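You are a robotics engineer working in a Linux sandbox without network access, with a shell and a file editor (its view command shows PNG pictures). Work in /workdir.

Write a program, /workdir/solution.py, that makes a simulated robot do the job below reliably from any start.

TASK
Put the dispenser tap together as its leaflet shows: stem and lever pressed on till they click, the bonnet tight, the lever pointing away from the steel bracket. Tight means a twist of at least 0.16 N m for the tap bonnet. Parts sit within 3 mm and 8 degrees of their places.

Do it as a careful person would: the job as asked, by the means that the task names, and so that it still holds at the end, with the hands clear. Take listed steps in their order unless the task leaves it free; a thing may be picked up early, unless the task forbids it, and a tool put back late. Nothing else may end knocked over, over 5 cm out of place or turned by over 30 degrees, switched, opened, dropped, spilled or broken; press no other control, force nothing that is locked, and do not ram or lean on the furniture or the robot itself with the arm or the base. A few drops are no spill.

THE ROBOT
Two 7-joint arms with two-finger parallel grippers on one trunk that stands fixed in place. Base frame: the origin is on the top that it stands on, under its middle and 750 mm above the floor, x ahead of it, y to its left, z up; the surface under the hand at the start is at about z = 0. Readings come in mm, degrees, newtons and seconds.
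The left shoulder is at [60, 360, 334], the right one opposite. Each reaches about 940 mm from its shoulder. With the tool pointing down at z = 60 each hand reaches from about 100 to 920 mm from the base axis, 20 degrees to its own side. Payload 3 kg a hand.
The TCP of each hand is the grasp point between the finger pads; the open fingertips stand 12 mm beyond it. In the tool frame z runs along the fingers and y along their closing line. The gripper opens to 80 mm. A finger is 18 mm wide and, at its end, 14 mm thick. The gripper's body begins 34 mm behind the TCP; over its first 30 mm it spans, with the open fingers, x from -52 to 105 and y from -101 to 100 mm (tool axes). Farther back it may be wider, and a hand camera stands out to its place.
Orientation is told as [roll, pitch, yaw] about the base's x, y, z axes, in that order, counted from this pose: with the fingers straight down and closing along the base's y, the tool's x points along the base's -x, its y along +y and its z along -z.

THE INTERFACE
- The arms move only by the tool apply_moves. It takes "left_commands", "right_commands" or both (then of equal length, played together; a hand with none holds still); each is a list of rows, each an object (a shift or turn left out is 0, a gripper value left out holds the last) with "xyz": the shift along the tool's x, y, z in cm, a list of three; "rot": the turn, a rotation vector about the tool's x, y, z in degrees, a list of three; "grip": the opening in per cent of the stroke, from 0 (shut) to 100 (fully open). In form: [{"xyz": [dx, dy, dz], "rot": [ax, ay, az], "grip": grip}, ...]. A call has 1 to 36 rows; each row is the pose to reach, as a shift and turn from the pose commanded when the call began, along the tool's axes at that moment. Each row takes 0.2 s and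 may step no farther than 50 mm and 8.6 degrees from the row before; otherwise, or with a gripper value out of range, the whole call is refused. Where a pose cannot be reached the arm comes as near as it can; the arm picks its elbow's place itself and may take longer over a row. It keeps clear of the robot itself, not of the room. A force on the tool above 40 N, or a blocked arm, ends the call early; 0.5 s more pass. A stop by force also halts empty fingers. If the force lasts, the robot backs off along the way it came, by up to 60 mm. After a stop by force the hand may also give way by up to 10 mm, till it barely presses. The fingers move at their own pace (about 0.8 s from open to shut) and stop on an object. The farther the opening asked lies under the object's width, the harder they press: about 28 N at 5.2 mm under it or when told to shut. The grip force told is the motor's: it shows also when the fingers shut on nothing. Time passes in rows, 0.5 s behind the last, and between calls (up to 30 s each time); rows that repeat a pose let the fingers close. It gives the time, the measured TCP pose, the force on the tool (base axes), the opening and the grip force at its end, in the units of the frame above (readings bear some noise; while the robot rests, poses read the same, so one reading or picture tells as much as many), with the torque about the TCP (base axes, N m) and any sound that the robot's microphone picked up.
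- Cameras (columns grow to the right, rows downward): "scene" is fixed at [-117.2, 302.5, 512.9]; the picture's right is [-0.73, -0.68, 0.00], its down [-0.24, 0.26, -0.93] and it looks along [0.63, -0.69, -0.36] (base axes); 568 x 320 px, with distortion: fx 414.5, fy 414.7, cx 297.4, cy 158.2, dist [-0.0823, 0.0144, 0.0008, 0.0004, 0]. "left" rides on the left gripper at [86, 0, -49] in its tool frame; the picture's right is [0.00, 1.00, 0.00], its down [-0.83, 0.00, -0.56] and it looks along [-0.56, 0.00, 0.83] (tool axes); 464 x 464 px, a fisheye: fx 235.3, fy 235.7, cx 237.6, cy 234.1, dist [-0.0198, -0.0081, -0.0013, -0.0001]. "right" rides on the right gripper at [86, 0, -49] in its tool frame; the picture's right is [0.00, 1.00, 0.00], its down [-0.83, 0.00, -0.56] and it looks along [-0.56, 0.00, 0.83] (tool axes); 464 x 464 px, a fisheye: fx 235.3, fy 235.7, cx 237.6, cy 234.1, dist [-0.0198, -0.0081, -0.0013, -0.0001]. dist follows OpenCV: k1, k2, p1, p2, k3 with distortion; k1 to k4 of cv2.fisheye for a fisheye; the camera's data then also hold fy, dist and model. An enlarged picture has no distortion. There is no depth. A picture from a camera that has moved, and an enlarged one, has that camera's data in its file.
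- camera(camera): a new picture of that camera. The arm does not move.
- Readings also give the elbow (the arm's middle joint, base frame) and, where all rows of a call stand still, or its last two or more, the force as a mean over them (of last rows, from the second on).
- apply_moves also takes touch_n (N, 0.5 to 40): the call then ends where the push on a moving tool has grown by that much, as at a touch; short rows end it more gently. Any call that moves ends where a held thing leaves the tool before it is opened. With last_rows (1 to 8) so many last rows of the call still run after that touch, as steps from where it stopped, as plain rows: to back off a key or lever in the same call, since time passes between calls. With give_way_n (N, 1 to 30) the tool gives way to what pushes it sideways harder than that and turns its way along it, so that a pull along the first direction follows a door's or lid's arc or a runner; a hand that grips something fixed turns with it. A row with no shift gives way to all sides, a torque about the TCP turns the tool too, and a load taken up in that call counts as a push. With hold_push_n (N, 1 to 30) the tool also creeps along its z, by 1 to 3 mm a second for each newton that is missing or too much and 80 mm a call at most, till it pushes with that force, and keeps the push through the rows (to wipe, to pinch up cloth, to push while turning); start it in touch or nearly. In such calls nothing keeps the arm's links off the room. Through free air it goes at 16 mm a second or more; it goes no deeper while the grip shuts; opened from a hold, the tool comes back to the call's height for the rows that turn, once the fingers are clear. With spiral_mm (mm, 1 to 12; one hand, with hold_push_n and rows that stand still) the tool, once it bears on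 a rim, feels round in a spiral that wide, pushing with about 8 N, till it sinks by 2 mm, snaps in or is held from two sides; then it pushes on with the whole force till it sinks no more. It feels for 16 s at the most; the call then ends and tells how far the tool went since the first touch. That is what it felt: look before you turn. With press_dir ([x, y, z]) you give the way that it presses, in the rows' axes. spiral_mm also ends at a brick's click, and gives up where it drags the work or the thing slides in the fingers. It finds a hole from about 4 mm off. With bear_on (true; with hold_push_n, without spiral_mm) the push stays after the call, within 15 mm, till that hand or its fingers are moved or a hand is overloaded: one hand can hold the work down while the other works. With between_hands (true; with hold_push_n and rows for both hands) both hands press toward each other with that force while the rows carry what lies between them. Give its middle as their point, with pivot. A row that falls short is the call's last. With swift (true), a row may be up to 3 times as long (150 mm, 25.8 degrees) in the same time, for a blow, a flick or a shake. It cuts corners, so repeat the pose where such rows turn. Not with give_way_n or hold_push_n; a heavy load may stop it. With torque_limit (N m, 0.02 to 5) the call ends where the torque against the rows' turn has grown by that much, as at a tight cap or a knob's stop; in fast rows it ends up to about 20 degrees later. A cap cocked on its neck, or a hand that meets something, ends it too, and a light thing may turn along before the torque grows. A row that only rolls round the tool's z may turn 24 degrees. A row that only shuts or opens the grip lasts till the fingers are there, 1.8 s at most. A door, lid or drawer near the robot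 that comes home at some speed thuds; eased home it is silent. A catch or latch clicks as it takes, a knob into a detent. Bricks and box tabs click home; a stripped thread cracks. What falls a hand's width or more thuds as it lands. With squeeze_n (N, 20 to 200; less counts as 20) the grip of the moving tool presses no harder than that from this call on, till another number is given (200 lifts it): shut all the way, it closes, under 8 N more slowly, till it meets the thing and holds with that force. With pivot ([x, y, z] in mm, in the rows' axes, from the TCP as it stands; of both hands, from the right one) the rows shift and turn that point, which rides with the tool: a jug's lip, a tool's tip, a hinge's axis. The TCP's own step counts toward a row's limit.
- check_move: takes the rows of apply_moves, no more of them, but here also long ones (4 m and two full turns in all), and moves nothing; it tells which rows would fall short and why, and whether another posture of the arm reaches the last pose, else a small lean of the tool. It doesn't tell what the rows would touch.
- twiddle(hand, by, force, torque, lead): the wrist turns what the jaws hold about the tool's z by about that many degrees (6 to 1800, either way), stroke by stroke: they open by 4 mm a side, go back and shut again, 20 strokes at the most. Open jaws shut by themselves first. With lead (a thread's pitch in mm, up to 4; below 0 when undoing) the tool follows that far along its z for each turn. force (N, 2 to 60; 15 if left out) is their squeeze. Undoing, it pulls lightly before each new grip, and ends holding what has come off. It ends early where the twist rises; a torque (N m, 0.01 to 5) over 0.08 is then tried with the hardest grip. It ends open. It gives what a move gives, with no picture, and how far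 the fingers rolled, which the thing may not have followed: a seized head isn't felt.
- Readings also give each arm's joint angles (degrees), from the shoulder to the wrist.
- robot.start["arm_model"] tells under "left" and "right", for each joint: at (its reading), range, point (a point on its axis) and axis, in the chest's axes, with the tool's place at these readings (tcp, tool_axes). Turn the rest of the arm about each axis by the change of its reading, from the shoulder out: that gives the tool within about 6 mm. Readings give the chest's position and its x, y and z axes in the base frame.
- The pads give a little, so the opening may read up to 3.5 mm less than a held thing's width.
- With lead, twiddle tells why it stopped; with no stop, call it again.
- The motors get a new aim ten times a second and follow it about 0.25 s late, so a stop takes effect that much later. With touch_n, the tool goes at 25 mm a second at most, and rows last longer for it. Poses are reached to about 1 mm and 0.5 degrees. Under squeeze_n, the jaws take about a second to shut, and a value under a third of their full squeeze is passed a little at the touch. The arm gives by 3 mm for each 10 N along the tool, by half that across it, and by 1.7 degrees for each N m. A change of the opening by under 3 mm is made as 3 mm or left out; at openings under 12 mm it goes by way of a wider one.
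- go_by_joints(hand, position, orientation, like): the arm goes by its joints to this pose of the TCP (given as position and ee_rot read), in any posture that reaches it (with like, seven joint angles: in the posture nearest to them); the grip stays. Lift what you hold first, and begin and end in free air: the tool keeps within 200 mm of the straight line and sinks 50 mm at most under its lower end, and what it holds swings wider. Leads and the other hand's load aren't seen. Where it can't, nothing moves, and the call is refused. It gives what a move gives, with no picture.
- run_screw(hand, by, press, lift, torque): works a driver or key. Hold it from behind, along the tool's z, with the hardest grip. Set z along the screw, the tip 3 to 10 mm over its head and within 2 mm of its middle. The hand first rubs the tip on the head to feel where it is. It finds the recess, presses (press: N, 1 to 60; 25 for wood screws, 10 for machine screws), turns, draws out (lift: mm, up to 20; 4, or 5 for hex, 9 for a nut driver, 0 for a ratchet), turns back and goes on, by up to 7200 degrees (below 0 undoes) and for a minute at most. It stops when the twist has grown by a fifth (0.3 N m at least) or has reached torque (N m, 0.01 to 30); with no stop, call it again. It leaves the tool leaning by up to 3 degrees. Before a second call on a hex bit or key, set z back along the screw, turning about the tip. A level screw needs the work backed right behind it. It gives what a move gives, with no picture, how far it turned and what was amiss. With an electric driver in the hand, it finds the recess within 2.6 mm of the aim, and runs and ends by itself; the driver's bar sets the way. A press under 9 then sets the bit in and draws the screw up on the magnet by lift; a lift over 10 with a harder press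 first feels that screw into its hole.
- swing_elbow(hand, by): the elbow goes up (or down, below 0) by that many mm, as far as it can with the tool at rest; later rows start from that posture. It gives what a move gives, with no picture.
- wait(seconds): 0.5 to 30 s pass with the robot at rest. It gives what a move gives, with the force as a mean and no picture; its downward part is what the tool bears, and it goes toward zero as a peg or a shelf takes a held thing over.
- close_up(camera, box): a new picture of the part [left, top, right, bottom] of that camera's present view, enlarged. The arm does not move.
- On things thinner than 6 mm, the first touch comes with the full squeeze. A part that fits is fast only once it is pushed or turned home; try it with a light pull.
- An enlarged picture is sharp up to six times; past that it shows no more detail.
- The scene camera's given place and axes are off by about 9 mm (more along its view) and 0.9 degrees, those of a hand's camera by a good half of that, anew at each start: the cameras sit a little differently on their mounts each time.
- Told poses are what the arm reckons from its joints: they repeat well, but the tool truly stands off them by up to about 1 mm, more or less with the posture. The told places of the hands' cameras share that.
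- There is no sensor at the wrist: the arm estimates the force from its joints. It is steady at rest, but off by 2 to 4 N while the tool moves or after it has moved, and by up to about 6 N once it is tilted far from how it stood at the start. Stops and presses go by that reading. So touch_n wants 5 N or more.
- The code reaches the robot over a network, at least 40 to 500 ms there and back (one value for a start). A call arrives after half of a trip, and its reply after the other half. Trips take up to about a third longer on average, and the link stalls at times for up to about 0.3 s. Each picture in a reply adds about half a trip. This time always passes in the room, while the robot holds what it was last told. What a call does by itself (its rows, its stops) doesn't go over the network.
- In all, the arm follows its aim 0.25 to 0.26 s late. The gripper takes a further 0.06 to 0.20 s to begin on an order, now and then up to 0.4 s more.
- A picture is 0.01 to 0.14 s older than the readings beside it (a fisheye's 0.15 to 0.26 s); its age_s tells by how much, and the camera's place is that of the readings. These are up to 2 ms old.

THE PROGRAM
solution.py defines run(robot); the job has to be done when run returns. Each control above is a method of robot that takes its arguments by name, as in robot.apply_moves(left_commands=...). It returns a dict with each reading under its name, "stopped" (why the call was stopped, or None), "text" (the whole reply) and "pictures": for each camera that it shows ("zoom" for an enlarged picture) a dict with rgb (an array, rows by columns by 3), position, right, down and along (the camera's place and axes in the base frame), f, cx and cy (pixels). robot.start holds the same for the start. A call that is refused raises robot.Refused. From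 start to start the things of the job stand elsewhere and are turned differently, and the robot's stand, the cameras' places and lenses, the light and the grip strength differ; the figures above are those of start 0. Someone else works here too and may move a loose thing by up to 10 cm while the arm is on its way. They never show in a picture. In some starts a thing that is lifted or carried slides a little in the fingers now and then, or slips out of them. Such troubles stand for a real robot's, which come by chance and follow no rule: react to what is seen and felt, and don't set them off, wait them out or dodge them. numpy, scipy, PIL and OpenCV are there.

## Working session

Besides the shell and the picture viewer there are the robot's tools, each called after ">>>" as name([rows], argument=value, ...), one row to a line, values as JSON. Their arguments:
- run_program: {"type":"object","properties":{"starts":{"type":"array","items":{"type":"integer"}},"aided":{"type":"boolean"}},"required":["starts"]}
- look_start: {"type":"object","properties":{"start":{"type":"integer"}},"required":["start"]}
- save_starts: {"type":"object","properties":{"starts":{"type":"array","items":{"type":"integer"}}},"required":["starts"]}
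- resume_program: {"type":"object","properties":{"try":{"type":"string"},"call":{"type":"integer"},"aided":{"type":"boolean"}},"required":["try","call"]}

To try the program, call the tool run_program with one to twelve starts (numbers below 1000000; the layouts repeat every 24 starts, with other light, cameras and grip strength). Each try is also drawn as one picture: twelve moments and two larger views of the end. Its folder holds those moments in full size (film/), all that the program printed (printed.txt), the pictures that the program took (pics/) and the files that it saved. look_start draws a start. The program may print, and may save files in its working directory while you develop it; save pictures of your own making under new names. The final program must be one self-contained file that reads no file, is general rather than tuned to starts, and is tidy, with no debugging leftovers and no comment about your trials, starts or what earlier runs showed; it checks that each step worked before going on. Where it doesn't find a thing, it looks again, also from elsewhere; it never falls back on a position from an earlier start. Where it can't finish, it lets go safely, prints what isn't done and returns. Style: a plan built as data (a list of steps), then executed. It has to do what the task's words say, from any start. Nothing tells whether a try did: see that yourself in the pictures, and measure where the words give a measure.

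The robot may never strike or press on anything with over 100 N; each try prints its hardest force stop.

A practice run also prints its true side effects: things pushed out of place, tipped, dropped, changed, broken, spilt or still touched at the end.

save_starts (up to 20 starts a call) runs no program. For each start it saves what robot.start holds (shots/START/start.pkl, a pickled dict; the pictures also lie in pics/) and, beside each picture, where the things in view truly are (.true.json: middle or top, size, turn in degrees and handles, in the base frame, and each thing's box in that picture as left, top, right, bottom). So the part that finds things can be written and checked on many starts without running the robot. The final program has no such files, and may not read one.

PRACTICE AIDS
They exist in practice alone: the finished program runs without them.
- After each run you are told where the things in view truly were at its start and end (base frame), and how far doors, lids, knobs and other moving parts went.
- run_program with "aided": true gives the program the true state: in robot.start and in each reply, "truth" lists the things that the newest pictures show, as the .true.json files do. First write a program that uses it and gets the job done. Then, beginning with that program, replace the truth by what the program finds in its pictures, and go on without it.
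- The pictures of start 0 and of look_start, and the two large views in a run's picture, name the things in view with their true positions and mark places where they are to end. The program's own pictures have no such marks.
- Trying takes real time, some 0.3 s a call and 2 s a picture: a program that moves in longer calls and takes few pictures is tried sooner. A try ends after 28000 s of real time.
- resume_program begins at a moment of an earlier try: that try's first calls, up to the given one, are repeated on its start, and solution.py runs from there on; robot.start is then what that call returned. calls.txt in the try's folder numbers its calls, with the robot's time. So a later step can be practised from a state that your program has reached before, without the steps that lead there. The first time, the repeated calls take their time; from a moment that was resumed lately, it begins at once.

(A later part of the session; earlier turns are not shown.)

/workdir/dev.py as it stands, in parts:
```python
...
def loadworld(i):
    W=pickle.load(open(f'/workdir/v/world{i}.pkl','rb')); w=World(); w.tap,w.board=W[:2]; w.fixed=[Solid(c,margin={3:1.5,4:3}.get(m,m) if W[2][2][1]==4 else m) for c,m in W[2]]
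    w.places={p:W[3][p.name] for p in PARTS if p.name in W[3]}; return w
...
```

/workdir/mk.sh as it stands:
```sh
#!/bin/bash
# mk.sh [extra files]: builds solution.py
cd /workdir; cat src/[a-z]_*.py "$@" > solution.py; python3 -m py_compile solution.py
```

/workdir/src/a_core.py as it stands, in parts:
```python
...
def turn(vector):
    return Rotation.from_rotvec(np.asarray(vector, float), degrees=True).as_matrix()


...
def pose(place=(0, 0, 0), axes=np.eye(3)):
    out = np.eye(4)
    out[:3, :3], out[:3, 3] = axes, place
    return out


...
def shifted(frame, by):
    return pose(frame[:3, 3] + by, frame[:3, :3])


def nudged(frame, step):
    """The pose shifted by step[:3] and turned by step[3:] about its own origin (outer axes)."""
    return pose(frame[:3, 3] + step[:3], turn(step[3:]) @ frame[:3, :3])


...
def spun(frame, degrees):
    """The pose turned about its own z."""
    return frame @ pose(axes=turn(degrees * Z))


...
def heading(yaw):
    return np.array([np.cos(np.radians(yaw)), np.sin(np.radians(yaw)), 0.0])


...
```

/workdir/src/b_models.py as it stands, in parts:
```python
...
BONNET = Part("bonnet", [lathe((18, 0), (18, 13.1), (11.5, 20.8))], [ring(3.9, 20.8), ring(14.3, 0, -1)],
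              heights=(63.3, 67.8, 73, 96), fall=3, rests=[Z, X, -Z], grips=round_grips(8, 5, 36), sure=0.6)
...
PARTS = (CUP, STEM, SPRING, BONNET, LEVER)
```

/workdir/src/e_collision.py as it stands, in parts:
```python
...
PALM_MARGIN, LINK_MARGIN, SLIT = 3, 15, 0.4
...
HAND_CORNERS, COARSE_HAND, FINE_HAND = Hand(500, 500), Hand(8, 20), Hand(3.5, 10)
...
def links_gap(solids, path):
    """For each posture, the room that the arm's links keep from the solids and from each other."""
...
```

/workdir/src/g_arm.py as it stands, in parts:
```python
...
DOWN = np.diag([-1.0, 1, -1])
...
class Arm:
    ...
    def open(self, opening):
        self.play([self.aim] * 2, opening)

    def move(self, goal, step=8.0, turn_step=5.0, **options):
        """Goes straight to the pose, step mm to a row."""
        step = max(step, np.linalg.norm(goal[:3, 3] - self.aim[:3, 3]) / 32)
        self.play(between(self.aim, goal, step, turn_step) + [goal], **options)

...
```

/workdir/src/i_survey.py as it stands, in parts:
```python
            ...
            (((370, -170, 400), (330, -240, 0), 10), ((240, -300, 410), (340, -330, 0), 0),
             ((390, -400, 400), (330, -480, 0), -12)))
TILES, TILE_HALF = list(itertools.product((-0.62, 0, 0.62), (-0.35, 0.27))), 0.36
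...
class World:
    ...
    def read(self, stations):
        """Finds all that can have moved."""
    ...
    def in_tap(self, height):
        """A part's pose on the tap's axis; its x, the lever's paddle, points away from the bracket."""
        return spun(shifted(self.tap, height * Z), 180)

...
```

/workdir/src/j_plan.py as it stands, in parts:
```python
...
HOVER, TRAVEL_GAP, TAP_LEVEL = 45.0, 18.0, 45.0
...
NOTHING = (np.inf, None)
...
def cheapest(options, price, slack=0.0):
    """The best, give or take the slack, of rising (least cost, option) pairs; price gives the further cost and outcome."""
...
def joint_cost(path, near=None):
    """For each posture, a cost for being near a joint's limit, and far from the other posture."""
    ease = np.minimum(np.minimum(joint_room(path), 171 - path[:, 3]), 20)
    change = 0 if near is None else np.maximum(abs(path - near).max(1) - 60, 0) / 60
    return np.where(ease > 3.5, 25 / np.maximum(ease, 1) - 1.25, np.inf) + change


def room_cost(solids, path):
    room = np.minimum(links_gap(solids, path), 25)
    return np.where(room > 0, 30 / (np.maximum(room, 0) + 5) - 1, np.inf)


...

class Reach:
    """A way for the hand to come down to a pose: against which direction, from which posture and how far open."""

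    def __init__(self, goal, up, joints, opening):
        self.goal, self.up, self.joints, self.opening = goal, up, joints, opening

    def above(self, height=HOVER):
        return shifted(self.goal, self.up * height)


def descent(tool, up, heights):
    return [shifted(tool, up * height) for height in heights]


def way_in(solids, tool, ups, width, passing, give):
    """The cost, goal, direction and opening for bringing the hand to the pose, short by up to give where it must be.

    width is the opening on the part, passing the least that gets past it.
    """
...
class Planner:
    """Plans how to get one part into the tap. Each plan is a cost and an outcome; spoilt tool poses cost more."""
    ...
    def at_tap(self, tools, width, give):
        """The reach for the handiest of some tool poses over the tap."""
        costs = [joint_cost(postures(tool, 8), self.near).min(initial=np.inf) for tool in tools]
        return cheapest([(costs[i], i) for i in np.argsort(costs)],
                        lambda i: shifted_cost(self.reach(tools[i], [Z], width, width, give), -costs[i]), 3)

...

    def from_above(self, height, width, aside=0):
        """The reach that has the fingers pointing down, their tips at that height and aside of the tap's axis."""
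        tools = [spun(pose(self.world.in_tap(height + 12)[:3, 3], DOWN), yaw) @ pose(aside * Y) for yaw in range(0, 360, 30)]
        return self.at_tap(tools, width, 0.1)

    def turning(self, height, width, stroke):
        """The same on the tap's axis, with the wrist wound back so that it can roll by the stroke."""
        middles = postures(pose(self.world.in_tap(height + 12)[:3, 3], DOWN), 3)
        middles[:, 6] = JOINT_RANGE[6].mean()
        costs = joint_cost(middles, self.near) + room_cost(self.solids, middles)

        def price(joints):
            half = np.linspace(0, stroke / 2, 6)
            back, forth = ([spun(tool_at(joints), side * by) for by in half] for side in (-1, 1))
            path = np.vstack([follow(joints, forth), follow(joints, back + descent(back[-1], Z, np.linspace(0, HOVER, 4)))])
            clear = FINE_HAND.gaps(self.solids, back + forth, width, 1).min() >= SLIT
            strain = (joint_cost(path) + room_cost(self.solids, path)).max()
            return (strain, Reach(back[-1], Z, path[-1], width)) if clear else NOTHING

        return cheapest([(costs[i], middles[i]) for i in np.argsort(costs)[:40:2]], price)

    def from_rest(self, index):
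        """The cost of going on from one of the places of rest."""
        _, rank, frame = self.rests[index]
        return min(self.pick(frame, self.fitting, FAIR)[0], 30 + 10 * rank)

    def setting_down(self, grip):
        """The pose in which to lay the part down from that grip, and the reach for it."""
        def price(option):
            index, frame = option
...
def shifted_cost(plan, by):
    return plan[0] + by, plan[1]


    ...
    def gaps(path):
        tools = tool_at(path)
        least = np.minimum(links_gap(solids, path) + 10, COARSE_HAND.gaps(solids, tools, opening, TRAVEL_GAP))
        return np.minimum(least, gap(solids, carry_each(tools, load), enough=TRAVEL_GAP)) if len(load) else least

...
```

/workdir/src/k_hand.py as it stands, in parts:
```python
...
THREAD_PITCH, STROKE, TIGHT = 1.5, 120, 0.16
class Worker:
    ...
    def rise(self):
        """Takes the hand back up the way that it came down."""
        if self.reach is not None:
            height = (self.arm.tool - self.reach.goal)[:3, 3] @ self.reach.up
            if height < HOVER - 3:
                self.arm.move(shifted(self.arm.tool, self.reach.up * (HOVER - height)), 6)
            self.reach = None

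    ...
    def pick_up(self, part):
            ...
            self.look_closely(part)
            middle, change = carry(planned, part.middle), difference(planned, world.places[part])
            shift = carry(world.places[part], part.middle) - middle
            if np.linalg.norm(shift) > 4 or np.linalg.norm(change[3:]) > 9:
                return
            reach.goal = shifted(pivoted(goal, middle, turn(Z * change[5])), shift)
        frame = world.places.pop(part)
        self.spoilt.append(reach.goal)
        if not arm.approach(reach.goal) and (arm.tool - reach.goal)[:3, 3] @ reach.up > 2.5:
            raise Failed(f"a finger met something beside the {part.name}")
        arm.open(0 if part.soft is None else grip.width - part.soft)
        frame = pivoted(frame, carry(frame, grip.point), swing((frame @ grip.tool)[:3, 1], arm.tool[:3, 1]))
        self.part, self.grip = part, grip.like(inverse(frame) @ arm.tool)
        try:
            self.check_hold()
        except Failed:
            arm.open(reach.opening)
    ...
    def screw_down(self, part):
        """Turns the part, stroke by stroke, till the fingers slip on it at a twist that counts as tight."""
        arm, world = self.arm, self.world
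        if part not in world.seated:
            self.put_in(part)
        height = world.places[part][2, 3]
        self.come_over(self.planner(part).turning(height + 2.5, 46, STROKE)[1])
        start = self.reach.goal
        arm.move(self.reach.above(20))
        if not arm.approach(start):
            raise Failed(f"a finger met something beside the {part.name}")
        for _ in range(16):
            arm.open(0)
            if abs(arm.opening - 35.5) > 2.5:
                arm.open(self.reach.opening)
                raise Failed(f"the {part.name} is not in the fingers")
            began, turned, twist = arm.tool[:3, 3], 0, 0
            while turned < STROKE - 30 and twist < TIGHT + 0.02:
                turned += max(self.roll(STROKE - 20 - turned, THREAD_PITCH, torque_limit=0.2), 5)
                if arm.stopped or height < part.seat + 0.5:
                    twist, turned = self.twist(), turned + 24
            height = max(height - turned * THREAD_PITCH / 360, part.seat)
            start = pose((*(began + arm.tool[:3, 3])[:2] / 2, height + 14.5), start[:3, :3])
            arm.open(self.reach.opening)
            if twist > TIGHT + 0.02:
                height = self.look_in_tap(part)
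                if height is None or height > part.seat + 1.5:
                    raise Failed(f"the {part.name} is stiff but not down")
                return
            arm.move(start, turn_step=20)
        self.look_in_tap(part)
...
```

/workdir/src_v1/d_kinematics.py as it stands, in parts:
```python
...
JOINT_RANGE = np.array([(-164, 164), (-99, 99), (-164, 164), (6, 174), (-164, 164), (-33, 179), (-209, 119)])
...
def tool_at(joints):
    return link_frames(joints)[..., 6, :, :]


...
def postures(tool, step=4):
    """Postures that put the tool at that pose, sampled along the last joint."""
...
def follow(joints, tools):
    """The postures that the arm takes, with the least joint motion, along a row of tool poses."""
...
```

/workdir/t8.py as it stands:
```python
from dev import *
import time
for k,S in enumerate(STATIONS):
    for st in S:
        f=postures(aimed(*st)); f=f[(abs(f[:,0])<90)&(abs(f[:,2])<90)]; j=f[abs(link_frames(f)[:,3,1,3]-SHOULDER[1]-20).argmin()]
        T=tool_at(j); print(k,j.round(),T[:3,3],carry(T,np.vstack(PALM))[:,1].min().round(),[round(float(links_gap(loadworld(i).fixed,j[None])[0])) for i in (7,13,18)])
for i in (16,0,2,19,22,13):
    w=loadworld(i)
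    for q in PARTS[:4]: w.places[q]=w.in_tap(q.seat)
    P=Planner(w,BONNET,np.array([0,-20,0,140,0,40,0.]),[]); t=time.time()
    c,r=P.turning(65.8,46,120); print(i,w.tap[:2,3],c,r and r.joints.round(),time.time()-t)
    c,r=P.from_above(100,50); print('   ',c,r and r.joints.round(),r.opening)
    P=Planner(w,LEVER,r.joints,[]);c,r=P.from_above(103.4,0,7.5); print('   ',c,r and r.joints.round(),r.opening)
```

```bash
cd /workdir && python3 - <<'EOF'
p='src/j_plan.py'; s=open(p).read()
a=s.index('class Reach:'); b=s.index('def descent(')
s=s[:a]+'''class Reach:
    """A way for the hand to come down to a pose: against which direction, from which posture and how far open.

    lean is a turn that the hand starts with and gives up as it comes down.
    """

    def __init__(self, goal, up, joints, opening, lean=np.zeros(3)):
        self.goal, self.up, self.joints, self.opening = goal, up, joints, opening
        self.way = np.r_[up, lean / HOVER]

    def above(self, height):
        return nudged(self.goal, self.way * height)

    def height_of(self, tool):
        return (tool - self.goal)[:3, 3] @ self.up


'''+s[b:]
a=s.index('    def from_above('); b=s.index('    def from_rest(')
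s=s[:a]+'''    def from_above(self, height, width, aside=0):
        """The reach that has the lowest edge of the fingertips at that height, aside of the tap's axis."""
        down = pose(self.world.in_tap(height)[:3, 3], DOWN)
        tools = [spun(down, yaw) @ pose(axes=turn(pitch * Y)) @ pose((6.5 * np.sign(pitch), aside, -12))
                 for yaw in range(0, 360, 30) for pitch in (0, -14, 14)]
        return self.at_tap(tools, width, 0.1)

    def turning(self, height, width, stroke):
        """The reach that has the fingers round the tap's axis, the wrist wound back so that it can roll by the stroke."""
        def strain(path):
            return (joint_cost(path) + room_cost(self.solids, path)).max()

        def price(joints):
            back, forth = ([spun(tool_at(joints), by) for by in np.linspace(0, side * stroke / 2, 6)] for side in (-1, 1))
            if FINE_HAND.gaps(self.solids, back + forth, width, 1).min() < SLIT:
                return NOTHING
            path = np.vstack([follow(joints, forth), follow(joints, back)])
            reaches = [Reach(back[-1], Z, None, width, 10 * heading(yaw)) for yaw in range(0, 360, 60)]
            ways = [(follow(path[-1], [reach.above(HOVER * k / 4) for k in range(5)]), reach) for reach in reaches]
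            way, reach = min(ways, key=lambda way: strain(way[0][2:]))
            reach.joints = way[-1]
            return max(strain(path), strain(way)), reach

        middles = postures(pose(self.world.in_tap(height + 12)[:3, 3], DOWN), 3)
        middles[:, 6] = JOINT_RANGE[6].mean()
        costs = joint_cost(middles, self.near) + room_cost(self.solids, middles)
        return cheapest([(costs[i], middles[i]) for i in np.argsort(costs)[:40:2]], price, 1)

'''+s[b:]
open(p,'w').write(s)
p='src/k_hand.py'; s=open(p).read()
s=s.replace('''            height = (self.arm.tool - self.reach.goal)[:3, 3] @ self.reach.up
            if height < HOVER - 3:
                self.arm.move(shifted(self.arm.tool, self.reach.up * (HOVER - height)), 6)
''','''            left = HOVER - self.reach.height_of(self.arm.tool)
            if left > 3:
                self.arm.move(nudged(self.arm.tool, self.reach.way * left), 6)
''')
s=s.replace("(arm.tool - reach.goal)[:3, 3] @ reach.up > 2.5","reach.height_of(arm.tool) > 2.5")
s=s.replace("turning(height + 2.5, 46, STROKE)","turning(height + 3, 46, STROKE)").replace("height + 14.5","height + 15")
open(p,'w').write(s)
p='src/i_survey.py'; s=open(p).read()
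s=s.replace("((390, -400, 400), (330, -480, 0), -12)","((380, -375, 400), (330, -460, 0), -8)")
open(p,'w').write(s)
EOF
sed -i 's/P.turning(65.8/P.turning(66.3/' t8.py; python3 t8.py
```

```text
0 [ 11. -19.  18. 140.  -6.  94.   7.] [ 338.06 -243.24  313.53] -323.0 [40, 40, 40]
0 [-12. -36.   7. 151.   1.  88.  15.] [ 323.32 -382.49  323.2 ] -485.0 [40, 40, 40]
0 [ 31.  12. -34. 111.   0. 109.  -5.] [ 468.39 -384.86  302.86] -487.0 [40, 40, 40]
1 [-51.   7.  78. 120.   0. 101.  23.] [ 403.91 -178.59  307.41] -272.0 [40, 40, 40]
1 [  1. -42.  10. 153.   5.  89.   7.] [ 303.27 -305.55  334.09] -406.0 [40, 40, 40]
1 [-50.  -8.  46. 128.  -3.  98.   7.] [ 411.97 -400.25  309.79] -502.0 [40, 40, 40]
16 [ 339.3 -214.9] 9.253469079233 [  31.   10.  -17.  144. -151.  -27. -106.] 0.6121790409088135
    1.4302713147263844 [-37. -37.  73. 159.  41.  58. -34.] 60
    0.9665454672318075 [-37. -35.  70. 159.  46.  60.  -8.] 10
0 [ 337.85 -314.36] 5.8671393287020805 [ -78.   15.   97.  156.  139.  -20. -104.] 0.48555445671081543
    3.0561452900733856 [ 37.  -4. -12. 154. 149. -25.  83.] 60
    3.1598341629786386 [ 31.  -5.  -7. 155. 150. -25.  81.] 10
2 [ 288.02 -365.69] 5.872654406708552 [-115.   16.  121.  164.  145.  -18. -110.] 0.6129798889160156
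    5.995228241482067 [ 28. -18. -19. 166. 155. -19.  32.] 60
    5.260299384134012 [ 45. -23. -45. 163. 156. -23.  -8.] 10
19 [ 288.   -314.89] 4.906094835299193 [-97.   7. 131. 165. 136. -21. -91.] 0.5662147998809814
    5.130281060527503 [-109.   26.  122.  162.  151.  -25.  -20.] 60
    3.6376394069320814 [-110.   25.  121.  160.  154.  -26.  -25.] 10
22 [ 338.48 -314.96] 5.791111442443006 [ -78.   15.   96.  156.  139.  -20. -104.] 0.47249364852905273
    2.9997291379455833 [ 38.  -4. -12. 154. 149. -25.  83.] 60
    2.9846317388313057 [ 33.  -5.  -8. 155. 150. -25.  81.] 10
13 [ 338.08 -216.1 ] inf None 0.6048717498779297
    1.4815558089049028 [-37. -37.  72. 160.  41.  58. -34.] 60
    1.0268249437123078 [-37. -36.  69. 159.  46.  60.  -8.] 10
```

```bash
cd /workdir && cat > t9.py <<'EOF'
from dev import *
for i in (13,16):
  w=loadworld(i)
  for q in PARTS[:4]: w.places[q]=w.in_tap(q.seat)
  P=Planner(w,BONNET,np.array([0,-20,0,140,0,40,0.]),[])
  M=postures(pose(w.in_tap(78.3)[:3,3],DOWN),3); M[:,6]=-45
  c=joint_cost(M,P.near)+room_cost(P.solids,M)
  for k in np.argsort(c)[:40:3]:
    j=M[k]; back,forth=([spun(tool_at(j),by) for by in np.linspace(0,s*60,6)] for s in (-1,1))
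    a,b=follow(j,forth),follow(j,back)
    print(i,j.round(),'%.1f'%c[k],FINE_HAND.gaps(P.solids,back+forth,46,9).min().round(1),a[-1].round(),b[-1].round(),joint_cost(a).max().round(1),joint_cost(b).max().round(1),links_gap(P.solids,np.vstack([a,b])).min().round())
EOF
python3 t9.py
```

```text
13 [  52.   20.  -31.  141. -154.  -24.  -45.] 3.1 0.8 [  66.   24.  -48.  143. -138.  -27.   -2.] [  38.   19.  -14.  139. -168.  -23.  -89.] 2.6 inf 40.0
13 [  55.   21.  -35.  141. -151.  -24.  -45.] 3.1 0.8 [  68.   25.  -51.  144. -135.  -27.   -2.] [  41.   19.  -17.  140. -166.  -23.  -89.] 3.1 inf 40.0
13 [  4.  20.  30. 141. 155. -24. -45.] 3.2 0.8 [ 18.  19.  12. 139. 170. -23.  -1.] [-10.  23.  46. 143. 140. -26. -88.] inf 2.4 40.0
13 [ -3.  21.  39. 142. 147. -25. -45.] 3.3 0.8 [ 10.  19.  22. 140. 162. -23.  -2.] [-16.  26.  55. 145. 131. -29. -88.] inf 4.3 40.0
13 [-54. -27. 100. 165.  69.  28. -45.] 3.4 0.8 [-51. -36.  99. 164.  76.  36.  11.] [-57. -16. 100. 166.  56.  19. -96.] 2.6 4.3 -7.0
13 [  62.   22.  -44.  142. -143.  -26.  -45.] 3.5 0.8 [  75.   28.  -59.  145. -127.  -30.   -1.] [  48.   20.  -27.  140. -158.  -24.  -88.] inf 2.8 40.0
13 [  50.   20.  -28.  141. -156.  -24.  -45.] 3.6 0.8 [  63.   23.  -45.  143. -141.  -26.   -2.] [  36.   18.  -11.  139. -171.  -23.  -89.] 2.3 inf 40.0
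13 [-55. -22. 100. 165.  64.  24. -45.] 3.8 0.8 [-52. -32.  99. 164.  74.  33.   9.] [-59. -11.  99. 168.  46.  15. -93.] 3.1 inf 3.0
13 [-113.  -24.  131.  144. -137.  -27.  -45.] 4.1 0.8 [-101.  -31.  116.  147. -121.  -33.   -1.] [-127.  -20.  147.  141. -152.  -24.  -88.] inf 2.8 28.0
13 [-13.  24.  51. 144. 136. -27. -45.] 4.3 0.8 [  0.  21.  34. 141. 151. -24.  -2.] [-25.  32.  65. 147. 120. -33. -90.] 3.1 inf 39.0
13 [-111.  -25.  128.  144. -134.  -28.  -45.] 4.7 0.8 [ -99.  -33.  114.  147. -118.  -34.    0.] [-124.  -21.  144.  141. -150.  -24.  -88.] inf 3.4 20.0
13 [-15.  25.  53. 144. 133. -28. -45.] 5.0 0.8 [ -2.  21.  37. 142. 148. -25.  -2.] [-27.  34.  67. 147. 117. -35. -90.] 3.8 inf 39.0
13 [-133.  -19.  155.  140. -159.  -23.  -45.] 5.5 0.8 [-119.  -22.  138.  142. -144.  -25.   -2.] [-147.  -18.  172.  139. -174.  -23.  -89.] 3.9 inf 40.0
13 [-109.  -26.  125.  145. -131.  -29.  -45.] 5.6 0.8 [ -98.  -35.  112.  148. -116.  -36.    1.] [-122.  -21.  141.  142. -147.  -25.  -89.] inf 4.4 12.0
16 [  52.   20.  -31.  141. -154.  -24.  -45.] 3.1 0.8 [  65.   24.  -48.  143. -138.  -27.   -2.] [  38.   19.  -14.  139. -168.  -23.  -88.] 2.7 inf 40.0
16 [  54.   21.  -34.  141. -151.  -24.  -45.] 3.2 0.8 [  68.   25.  -51.  143. -135.  -27.   -2.] [  41.   19.  -17.  139. -166.  -23.  -88.] 3.2 inf 40.0
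16 [  4.  20.  29. 140. 155. -24. -45.] 3.2 0.8 [ 18.  19.  12. 139. 170. -23.  -2.] [ -9.  23.  46. 143. 140. -26. -88.] inf 2.4 40.0
16 [-55. -27. 100. 164.  69.  28. -45.] 3.3 0.8 [-52. -36. 100. 163.  76.  36.  11.] [-59. -16. 101. 166.  56.  19. -96.] 2.5 3.9 -8.0
16 [  59.   22.  -40.  142. -145.  -25.  -45.] 3.4 0.8 [  72.   27.  -56.  145. -129.  -29.   -1.] [  46.   20.  -23.  140. -160.  -23.  -88.] 5.3 5.9 40.0
16 [  62.   23.  -43.  142. -142.  -26.  -45.] 3.5 0.8 [  74.   28.  -59.  145. -126.  -30.   -1.] [  48.   20.  -26.  140. -158.  -24.  -88.] inf 2.8 40.0
16 [  50.   20.  -28.  140. -156.  -24.  -45.] 3.6 0.8 [  63.   23.  -45.  142. -141.  -26.   -2.] [  36.   19.  -11.  139. -171.  -23.  -88.] 2.3 inf 40.0
16 [  64.   23.  -46.  143. -140.  -26.  -45.] 3.8 0.8 [  77.   30.  -61.  146. -124.  -31.   -1.] [  51.   20.  -29.  140. -155.  -24.  -88.] inf 2.5 34.0
16 [124.  22. -79. 165.  64.  24. -45.] 3.9 0.8 [127.  32. -80. 164.  74.  33.   9.] [119.  11. -79. 167.  47.  15. -93.] 2.9 5.8 2.0
16 [-114.  -24.  131.  143. -137.  -27.  -45.] 4.2 0.8 [-101.  -31.  117.  146. -121.  -33.   -0.] [-127.  -21.  147.  141. -152.  -24.  -88.] inf 2.9 27.0
16 [  7.  20.  26. 140. 158. -24. -45.] 4.5 0.8 [ 21.  19.   9. 139. 173. -23.  -1.] [ -7.  23.  43. 142. 143. -26. -88.] inf 2.9 40.0
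16 [-111.  -25.  128.  144. -134.  -28.  -45.] 4.7 0.8 [-100.  -33.  115.  147. -118.  -34.    0.] [-124.  -21.  144.  141. -149.  -25.  -88.] inf 3.5 19.0
16 [-133.  -20.  155.  140. -159.  -23.  -45.] 5.4 0.8 [-119.  -22.  138.  142. -144.  -25.   -2.] [-147.  -19.  172.  139. -174.  -23.  -89.] 3.7 inf 40.0
16 [-109.  -26.  125.  144. -131.  -29.  -45.] 5.7 0.8 [ -98.  -35.  113.  147. -116.  -36.    1.] [-122.  -22.  141.  142. -147.  -25.  -89.] inf 4.5 11.0
```

```bash
cd /workdir && python3 - <<'EOF'
p='src/j_plan.py'; s=open(p).read()
a=s.index('    def turning('); b=s.index('    def from_rest(')
s=s[:a]+'''    def turning(self, height, width, stroke):
        """The reach that has the fingers round the tap's axis, the wrist wound back so that it can roll by the stroke."""
        def leaned(joints, yaw):
            reach = Reach(tool_at(joints), Z, None, width, 10 * heading(yaw))
            path = follow(joints, [reach.above(height) for height in np.linspace(0, HOVER, 4)[1:]])
            reach.joints = path[-1]
            return (joint_cost(path) + room_cost(self.solids, path)).max(), reach

        def price(joints):
            tools = [spun(tool_at(joints), by) for by in np.linspace(0, stroke, 11)]
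            if FINE_HAND.gaps(self.solids, tools, width, 1).min() < SLIT:
                return NOTHING
            return shifted_cost(min((leaned(joints, yaw) for yaw in range(0, 360, 60)), key=first), 0)

        starts = postures(pose(self.world.in_tap(height + 12)[:3, 3], DOWN), 3)
        starts[:, 6] = JOINT_RANGE[6].mean() - stroke / 3
        costs = joint_cost(starts, self.near) + room_cost(self.solids, starts)
        return cheapest([(costs[i], starts[i]) for i in np.argsort(costs)[:30:2]], price)

'''.replace("shifted_cost(min((leaned(joints, yaw) for yaw in range(0, 360, 60)), key=first), 0)","min((leaned(joints, yaw) for yaw in range(0, 360, 60)), key=first)")+s[b:]
open(p,'w').write(s)
EOF
python3 t8.py | tail -18 | grep -v "^   "; ./mk.sh dbg.py
```

```text
16 [ 339.3 -214.9] 4.944439815741228 [-105.   -8.  125.  148. -155.  -19.  -74.] 0.27670955657958984
0 [ 337.85 -314.36] 3.2367825653166613 [-14.   3.  38. 153. 151. -21. -77.] 0.20528841018676758
2 [ 288.02 -365.69] 4.544047662453234 [-33.   3.  50. 157. 152. -26. -79.] 0.2722034454345703
19 [ 288.   -314.89] 3.8583143609132526 [ -84.   21.   95.  158.  153.  -25. -117.] 0.2780797481536865
22 [ 338.48 -314.96] 3.208591736347691 [-14.   3.  37. 153. 150. -21. -77.] 0.1768324375152588
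13 [ 338.08 -216.1 ] 5.163082582874795 [-104.   -7.  124.  148. -155.  -19.  -73.] 0.27995729446411133
```

>>> run_program(starts=[16], aided=true)

```text
start 16: the program ran to its end; ended at 531 s after 376 calls; force stops 0; side effects: none; picture: runs/023_start16/film.png
truly, at the start (base frame, mm): seal cup middle [279.0, -174.0, 10.0], turned 60.0 degrees; tap spring middle [449.0, -449.0, 6.0], turned 170.0 degrees; valve stem middle [401.0, -292.0, 6.0], turned -19.0 degrees; tap bonnet middle [209.0, -291.0, 24.0], turned -17.0 degrees; blue tap lever middle [442.0, -391.0, 6.0], turned -46.0 degrees; mill spindle middle [403.0, 5.0, 68.0], turned -90.0 degrees; dispenser tap leaflet middle [616.0, -295.0, 133.0], turned -87.0 degrees; spring collar middle [403.0, 59.0, 18.0], turned -90.0 degrees; domed nut middle [346.0, 2.0, 23.0], turned -90.0 degrees; tap parts board middle [254.0, -356.0, 13.0], turned -82.0 degrees; mill spring middle [403.0, 113.0, 20.0], turned -90.0 degrees; thumb nut middle [346.0, 56.0, 21.0], turned -90.0 degrees; thumb nut middle [346.0, 109.0, 21.0], turned -90.0 degrees; grind ring middle [406.0, 167.0, 21.0], turned -90.0 degrees; mill parts board middle [348.0, 85.0, 11.0], turned -90.0 degrees; crank knob middle [290.0, 30.0, 29.0], turned -90.0 degrees
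truly, at the end (base frame, mm): seal cup middle [339.0, -215.0, 56.0], turned 71.0 degrees; tap spring middle [338.0, -215.0, 74.0], turned -100.0 degrees; valve stem middle [338.0, -215.0, 77.0], turned -68.0 degrees; tap bonnet middle [338.0, -215.0, 73.0], turned 80.0 degrees; blue tap lever middle [323.0, -215.0, 93.0], turned -90.0 degrees; tap parts board middle [254.0, -356.0, 13.0], turned -82.0 degrees; hand mill leaflet middle [642.0, 330.0, 133.0], turned -90.0 degrees; dispenser tap leaflet middle [616.0, -295.0, 133.0], turned -87.0 degrees; mill spindle middle [403.0, 5.0, 68.0], turned -90.0 degrees; domed nut middle [346.0, 2.0, 23.0], turned -90.0 degrees; crank knob middle [290.0, 30.0, 29.0], turned -90.0 degrees; mill case middle [333.0, 300.0, 69.0], turned -90.0 degrees; grind ring middle [406.0, 167.0, 21.0], turned -90.0 degrees; mill spring middle [403.0, 113.0, 20.0], turned -90.0 degrees; thumb nut middle [346.0, 56.0, 21.0], turned -90.0 degrees; cone burr middle [342.0, 165.0, 23.0], turned -90.0 degrees
The tap is assembled.
```

View /workdir/runs/023_start16/film.png

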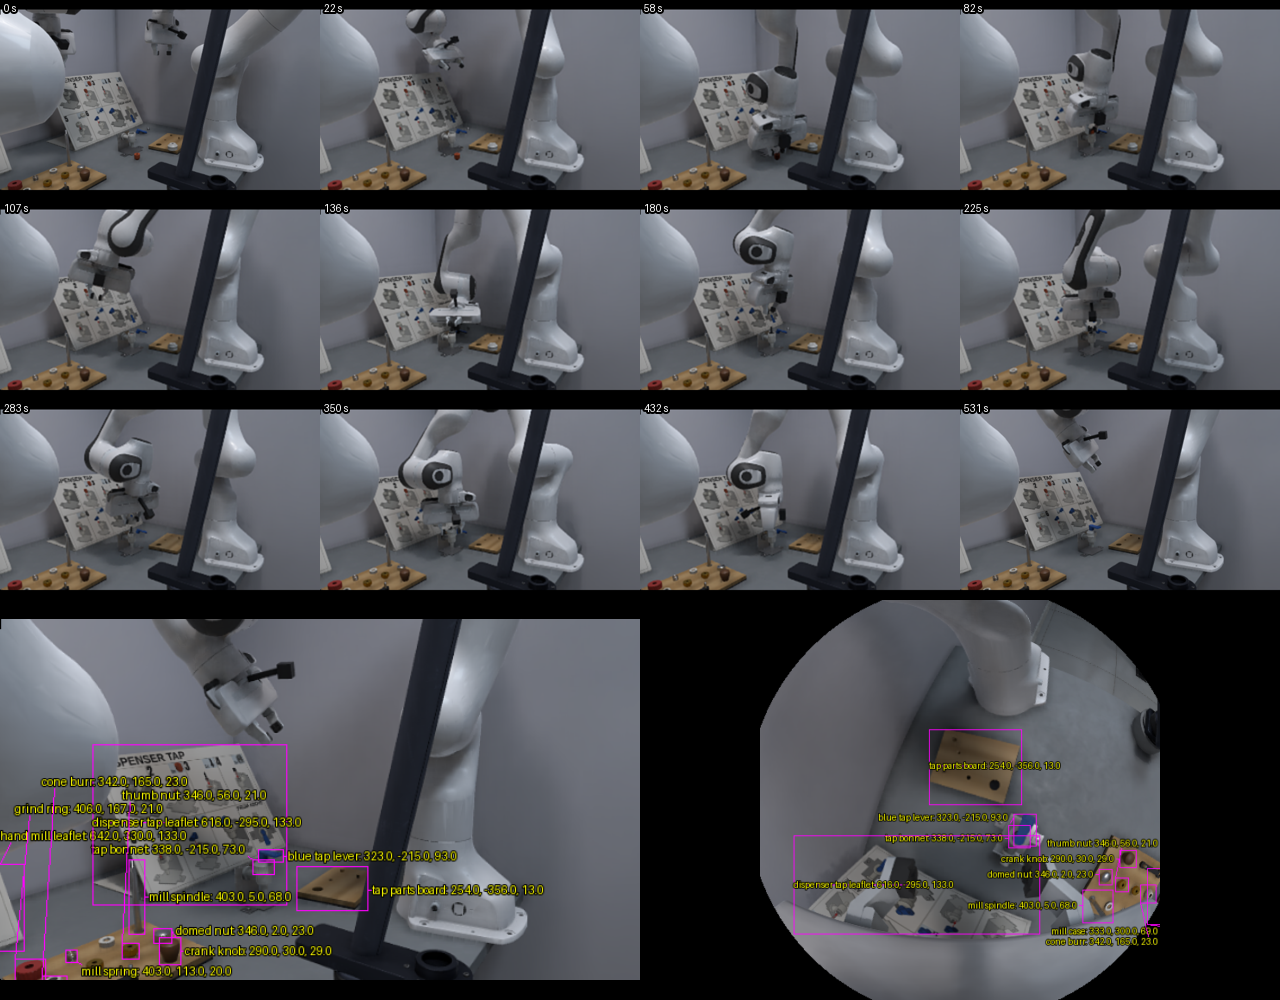

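```bash
cd /workdir; grep -v "^#" runs/023_start16/log.txt | cut -c1-200; grep -c STOP runs/023_start16/log.txt; grep "STOP\|heard" runs/023_start16/log.txt | cut -c1-200
```

```text
STEP move the left hand out of the way call 0 cpu 1
STEP find the tap and its parts call 3 cpu 1
SURVEY tap [ 336.9 -213.8   -0.5] board [ 253.8 -355.7   -1. ] 
    lever mid [ 442.4 -389.2    5.8] tilt 22.0 az -134 yaw -134.4 TRUE [442.0, -391.0, 6.0] tilt 22 
    seal cup mid [ 277.1 -173.3   10. ] tilt 0.0 az -12 yaw -2.6 TRUE [279.0, -174.0, 10.0] tilt 0 
    stem mid [ 399.7 -290.5    6.1] tilt 98.2 az -72 yaw 107.7 TRUE [401.0, -292.0, 6.0] tilt 98 
    bonnet mid [ 208.5 -291.3   24.3] tilt 0.1 az -41 yaw 1.3 TRUE [209.0, -291.0, 24.0] tilt 0 
    spring mid [ 450.7 -447.8    6. ] tilt 0.0 az -147 yaw -0.3 TRUE [449.0, -449.0, 6.0] tilt 0
STEP put the seal cup into the body call 34 cpu 12
PICK seal cup cost 8 point [ 0.  0. 15.] w 19.8  pitch 15 lean 15 goal [ 275.5 -172.6   21.7] open 29.8 q [ 107.   25.  -65.  152. -140.  -14.   29.] 5s
  o0 look seal cup mid [ 278.3 -174.7   10. ] tilt 0.0 az 33 yaw 158.6 sup 0.96 TRUE [279.0, -174.0, 10.0] tilt 0
  o1 look seal cup mid [ 278.2 -174.4   10. ] tilt 0.0 az 54 yaw 174.5 sup 0.98 TRUE [279.0, -174.0, 10.0] tilt 0
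  o2 held seal cup mid [ 278.5 -173.8   10. ] tilt 0.3 az -120 yaw 157.3 sup 0.58 point [-0.  -0.8  7.5] moved [ 0.  -0.7  0. ] [0.1 0.1 0. ] TRUE [279.0, -174.0, 10.0] tilt 0
  o3 held seal cup mid [ 337.  -214.8  119.2] tilt 0.1 az 67 yaw 164.8 sup 0.58 point [-0.1  0.5  7.6] moved [-0.1  1.2  0.1] [-0.1  0.1 -0. ] TRUE [337.0, -214.0, 119.0] tilt 0
FEEL_IN call 55
  o4 held seal cup mid [ 336.8 -214.    89.6] tilt 0.4 az 112 yaw 164.8 sup 0.50 point [-0.1  0.3  7.6] moved [-0.  -0.1  0. ] [-0.1  0.2 -0. ] TRUE [337.0, -213.0, 89.0] tilt 0
  tap [ 0.6 -1.6 -0. ] sight [-0.5  0.1 -0.8]
SUNK push 1.5 held at [ 0.5 -0.8 63.5]
LET_GO call 67
  tap [ 0.3 -1.6  0. ] sight [-0.5  0.3 -0.8]
  o5 INTAP seal cup [-0.1 -0.1 45.9] tilt 0.7 yaw -179.7 sup 0.55 TRUE [338.0, -216.0, 56.0] tilt 0
STEP put the stem into the seal cup call 73 cpu 19
PICK stem cost 9 point [ 0.  0. 27.] w 6.8  pitch 80 lean 18 goal [ 402.7 -299.8   13.9] open 16.8 q [ -20.   10.   28.  159.   41.   20. -140.] 2s
  o6 look stem mid [ 400.6 -291.5    6.1] tilt 98.2 az -72 yaw -71.9 sup 0.86 TRUE [401.0, -292.0, 6.0] tilt 98
  o7 look stem mid [ 400.6 -292.1    6.1] tilt 98.2 az -72 yaw -72.3 sup 0.82 TRUE [401.0, -292.0, 6.0] tilt 98
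  o8 held stem mid [ 399.5 -289.3    6. ] tilt 99.1 az -71 yaw -70.4 sup 0.77 point [-2.4 -0.  10.5] moved [-2.8  0.1  1.2] [-0.  -0.9 -0.2] TRUE [400.0, -292.0, 7.0] tilt 98
  o9 held stem mid [ 336.6 -214.2  121.1] tilt 0.4 az 159 yaw -60.1 sup 0.84 point [-2.5 -0.  10.5] moved [-0.2  0.   0. ] [-0.  -0.4 -0.1] TRUE [337.0, -214.0, 124.0] tilt 1
FEEL_IN call 97
  o10 held stem mid [ 337.2 -213.5   98.4] tilt 0.3 az -141 yaw -60.0 sup 0.83 point [-2.5 -0.  10.5] moved [ 0.1  0.  -0. ] [-0.   0.1 -0.1] TRUE [338.0, -214.0, 101.0] tilt 1
  tap [ 0.3 -0.4 -0. ] sight [-0.2  0.3 -0.9]
SUNK push 0.4 held at [ 0.5 -0.1 57.3]
PRESS call 112
SUNK push 17.9 held at [ 0.9 -0.6 54.1]
LET_GO call 123
  tap [ 0.9 -1.8  0. ] sight [-0.5 -0.  -0.9]
  o11 INTAP stem [ 0.   0.4 56.4] tilt 0.3 yaw 179.5 sup 0.76 TRUE [338.0, -214.0, 77.0] tilt 0
STEP press the stem till it clicks call 132 cpu 23
STEP put the spring over the stem call 132 cpu 23
PICK spring cost 6 point [0.  0.  7.5] w 14  pitch 0 lean 0 goal [ 450.7 -447.8   14.5] open 24.0 q [ 72.  52. -71. 148.  81.  49.  70.] 0s
  o12 look spring mid [ 449.5 -449.     6. ] tilt 0.0 az -90 yaw -152.0 sup 0.65 TRUE [449.0, -449.0, 6.0] tilt 0
  o13 look spring mid [ 450.5 -449.3    6. ] tilt 0.0 az -32 yaw -130.8 sup 0.68 TRUE [449.0, -449.0, 6.0] tilt 0
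  o14 held spring mid [ 450.  -448.8    6. ] tilt 0.2 az -41 yaw -135.0 sup 0.71 point [-0.3  0.   7.2] moved [-0.1 -0.7 -0. ] [ 0. -0. -0.] TRUE [449.0, -450.0, 6.0] tilt 0
  o15 held spring mid [ 337.2 -213.8  119.8] tilt 0.0 az 120 yaw -44.9 sup 0.63 point [-0.3  0.1  7.4] moved [-0.   0.1  0.2] [ 0. -0. -0.] TRUE [338.0, -215.0, 119.0] tilt 0
FEEL_IN call 151
  o16 held spring mid [ 337.1 -213.4  110.6] tilt 0.0 az 111 yaw -45.0 sup 0.61 point [-0.3  0.2  7.5] moved [-0.   0.1  0.1] [0. 0. 0.] TRUE [338.0, -215.0, 110.0] tilt 0
  tap [0. 0. 0.] sight [ 0.5 -0.4 -0.8]
SUNK push 8.1 held at [ 0.2 -0.4 69.6]
LET_GO call 178
  tap [ 0.4 -1.2  0. ] sight [ 0.5  0.  -0.9]
  o17 INTAP spring [ 0.   0.  69.3] tilt 0.1 yaw -179.4 sup 0.63 TRUE [337.0, -215.0, 74.0] tilt 0
STEP put the bonnet on the body call 184 cpu 26
PICK bonnet cost 8 point [0. 0. 8.] w 36  pitch -15 lean 15 goal [ 209.  -290.1   27.6] open 46.0 q [ 29.  14.  15. 160. 155. -23.   1.] 5s
  o18 look bonnet mid [ 208.9 -291.4   24.3] tilt 0.0 az -40 yaw -119.1 sup 0.97 TRUE [209.0, -291.0, 24.0] tilt 0
  o19 look bonnet mid [ 208.8 -291.4   24.3] tilt 0.1 az -81 yaw -127.5 sup 0.96 TRUE [209.0, -291.0, 24.0] tilt 0
  o20 held bonnet mid [ 208.1 -291.9   24.3] tilt 0.1 az 164 yaw -112.3 sup 0.91 point [-0.5 -0.1  6.5] moved [-0.7 -0.4  0.2] [ 0.1 -0.  -0. ] TRUE [209.0, -291.0, 24.0] tilt 0
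  o21 held bonnet mid [ 336.6 -213.9  122.5] tilt 0.1 az -175 yaw -15.1 sup 0.87 point [-0.5 -0.1  6.6] moved [ 0. -0.  0.] [ 0.1 -0.1 -0. ] TRUE [336.0, -213.0, 124.0] tilt 0
FEEL_IN call 206
  o22 held bonnet mid [ 337.1 -213.4  114.5] tilt 0.1 az 172 yaw -15.1 sup 0.82 point [-0.5 -0.1  6.6] moved [0. 0. 0.] [ 0.  0. -0.] TRUE [336.0, -213.0, 115.0] tilt 0
  tap [ 1.2 -1.6  0.2] sight [ 0.8 -0.2 -0.6]
SUNK push 1.1 held at [ 1.7 -1.6 67.3]
LET_GO call 232
  tap [ 0.6 -1.6  0.1] sight [ 0.7  0.  -0.7]
  o23 INTAP bonnet [ 0.   0.  67.2] tilt 0.1 yaw -179.4 sup 0.95 TRUE [338.0, -215.0, 78.0] tilt 0
STEP screw the bonnet tight call 238 cpu 33
TWIST -0.06
TWIST -0.04
TWIST -0.01
TWIST 0.25
  tap [ 1.2 -1.2  0. ] sight [-0.2 -0.4 -0.9]
  o24 INTAP bonnet [ 0.   0.2 63.3] tilt 0.2 yaw -179.2 sup 0.93 TRUE [338.0, -215.0, 73.0] tilt 0
STEP put the lever on the stem, pointing away from the bracket call 329 cpu 34
PICK lever cost 4 point [ 0.  0. 10.] w 17.9  pitch 15 lean 7 goal [ 451.7 -379.7   18.5] open 27.9 q [  7.  12.  -4. 157.  40.   9. -82.] 0s
  o25 look lever mid [ 442.1 -391.     5.8] tilt 21.9 az -135 yaw -134.9 sup 0.90 TRUE [442.0, -391.0, 6.0] tilt 22
  o26 look lever mid [ 442.3 -390.7    5.8] tilt 21.7 az -135 yaw -134.6 sup 0.79 TRUE [442.0, -391.0, 6.0] tilt 22
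  o27 held lever mid [ 441.6 -391.2    6.2] tilt 20.2 az -135 yaw -134.2 sup 0.86 point [ 0.4 -0.1  5.8] moved [ 0.7  0.2 -0.1] [ 0.   1.5 -0.6] TRUE [442.0, -391.0, 6.0] tilt 22
  o28 held lever mid [ 320.9 -213.8  138.3] tilt 0.1 az -127 yaw -179.7 sup 0.87 point [ 0.3 -0.1  5.8] moved [-0.1 -0.   0. ] [-0.1  0.   0.2] TRUE [321.0, -214.0, 138.0] tilt 2
FEEL_IN call 347
  o29 held lever mid [ 321.4 -213.5  113.4] tilt 0.2 az -157 yaw -179.6 sup 0.85 point [ 0.2 -0.1  5.8] moved [-0.1  0.   0. ] [ 0.  -0.1 -0.1] TRUE [322.0, -214.0, 113.0] tilt 2
  tap [ 1.1 -0.1  0.1] sight [ 0.5  0.  -0.9]
SUNK push 2.5 held at [ 1.3 -0.3 85.6]
PRESS call 361
SUNK push 9.0 held at [ 1.2 -0.7 84.3]
LET_GO call 367
  tap [ 0.9 -0.2  0.1] sight [ 0.4  0.2 -0.9]
  o30 INTAP lever [ 0.2 -0.2 84.1] tilt 0.7 yaw -179.6 sup 0.77 TRUE [323.0, -215.0, 93.0] tilt 0
STEP press the lever till it clicks call 373 cpu 36
STEP take the hand away call 373 cpu 36
END call 376 cpu 36
4
#121 t158 ap 2  [ 343.  -223.3   85.1]  F [-1.3 -4.1 18. ] -0.31 op 5.7 32   heard: snap
#198 t270 ap 3 tou=7 [ 209.4 -290.3   28.2] [39,24,8,158,146,-15,13] F [0.2 1.7 1.7] -0.07 op 45.8 0  STOP stopped in row 3 : the force on the tool changed by as much as was ask 
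#256 t353 ap 10 tor=0.2 [ 337.7 -214.3   81.2] [-17,26,55,144,132,-28,-45] F [-2.1  1.1  0.6] -0.03 op 35.1 32  STOP stopped in row 3 : the torque grew by the amount asked; the commanded  
#277 t386 ap 10 tor=0.2 [ 337.8 -214.6   80. ] [-14,25,53,144,134,-28,-39] F [-2.3 -0.3 -0.7] 0.08 op 35.1 32  STOP stopped in row 4 : the torque grew by the amount asked; the commanded  
#314 t446 ap 10 tor=0.2 [ 337.9 -214.9   78.1] [-14,25,51,144,135,-27,-30] F [-2.  -0.1 -1.9] -0.1 op 34.8 32  STOP stopped in row 4 : the torque grew by the amount asked; the commanded  
#365 t515 ap 2  [ 339.8 -214.3   99.9]  F [-3.5  4.1 14. ] 0.13 op 17.2 32   heard: snap
```

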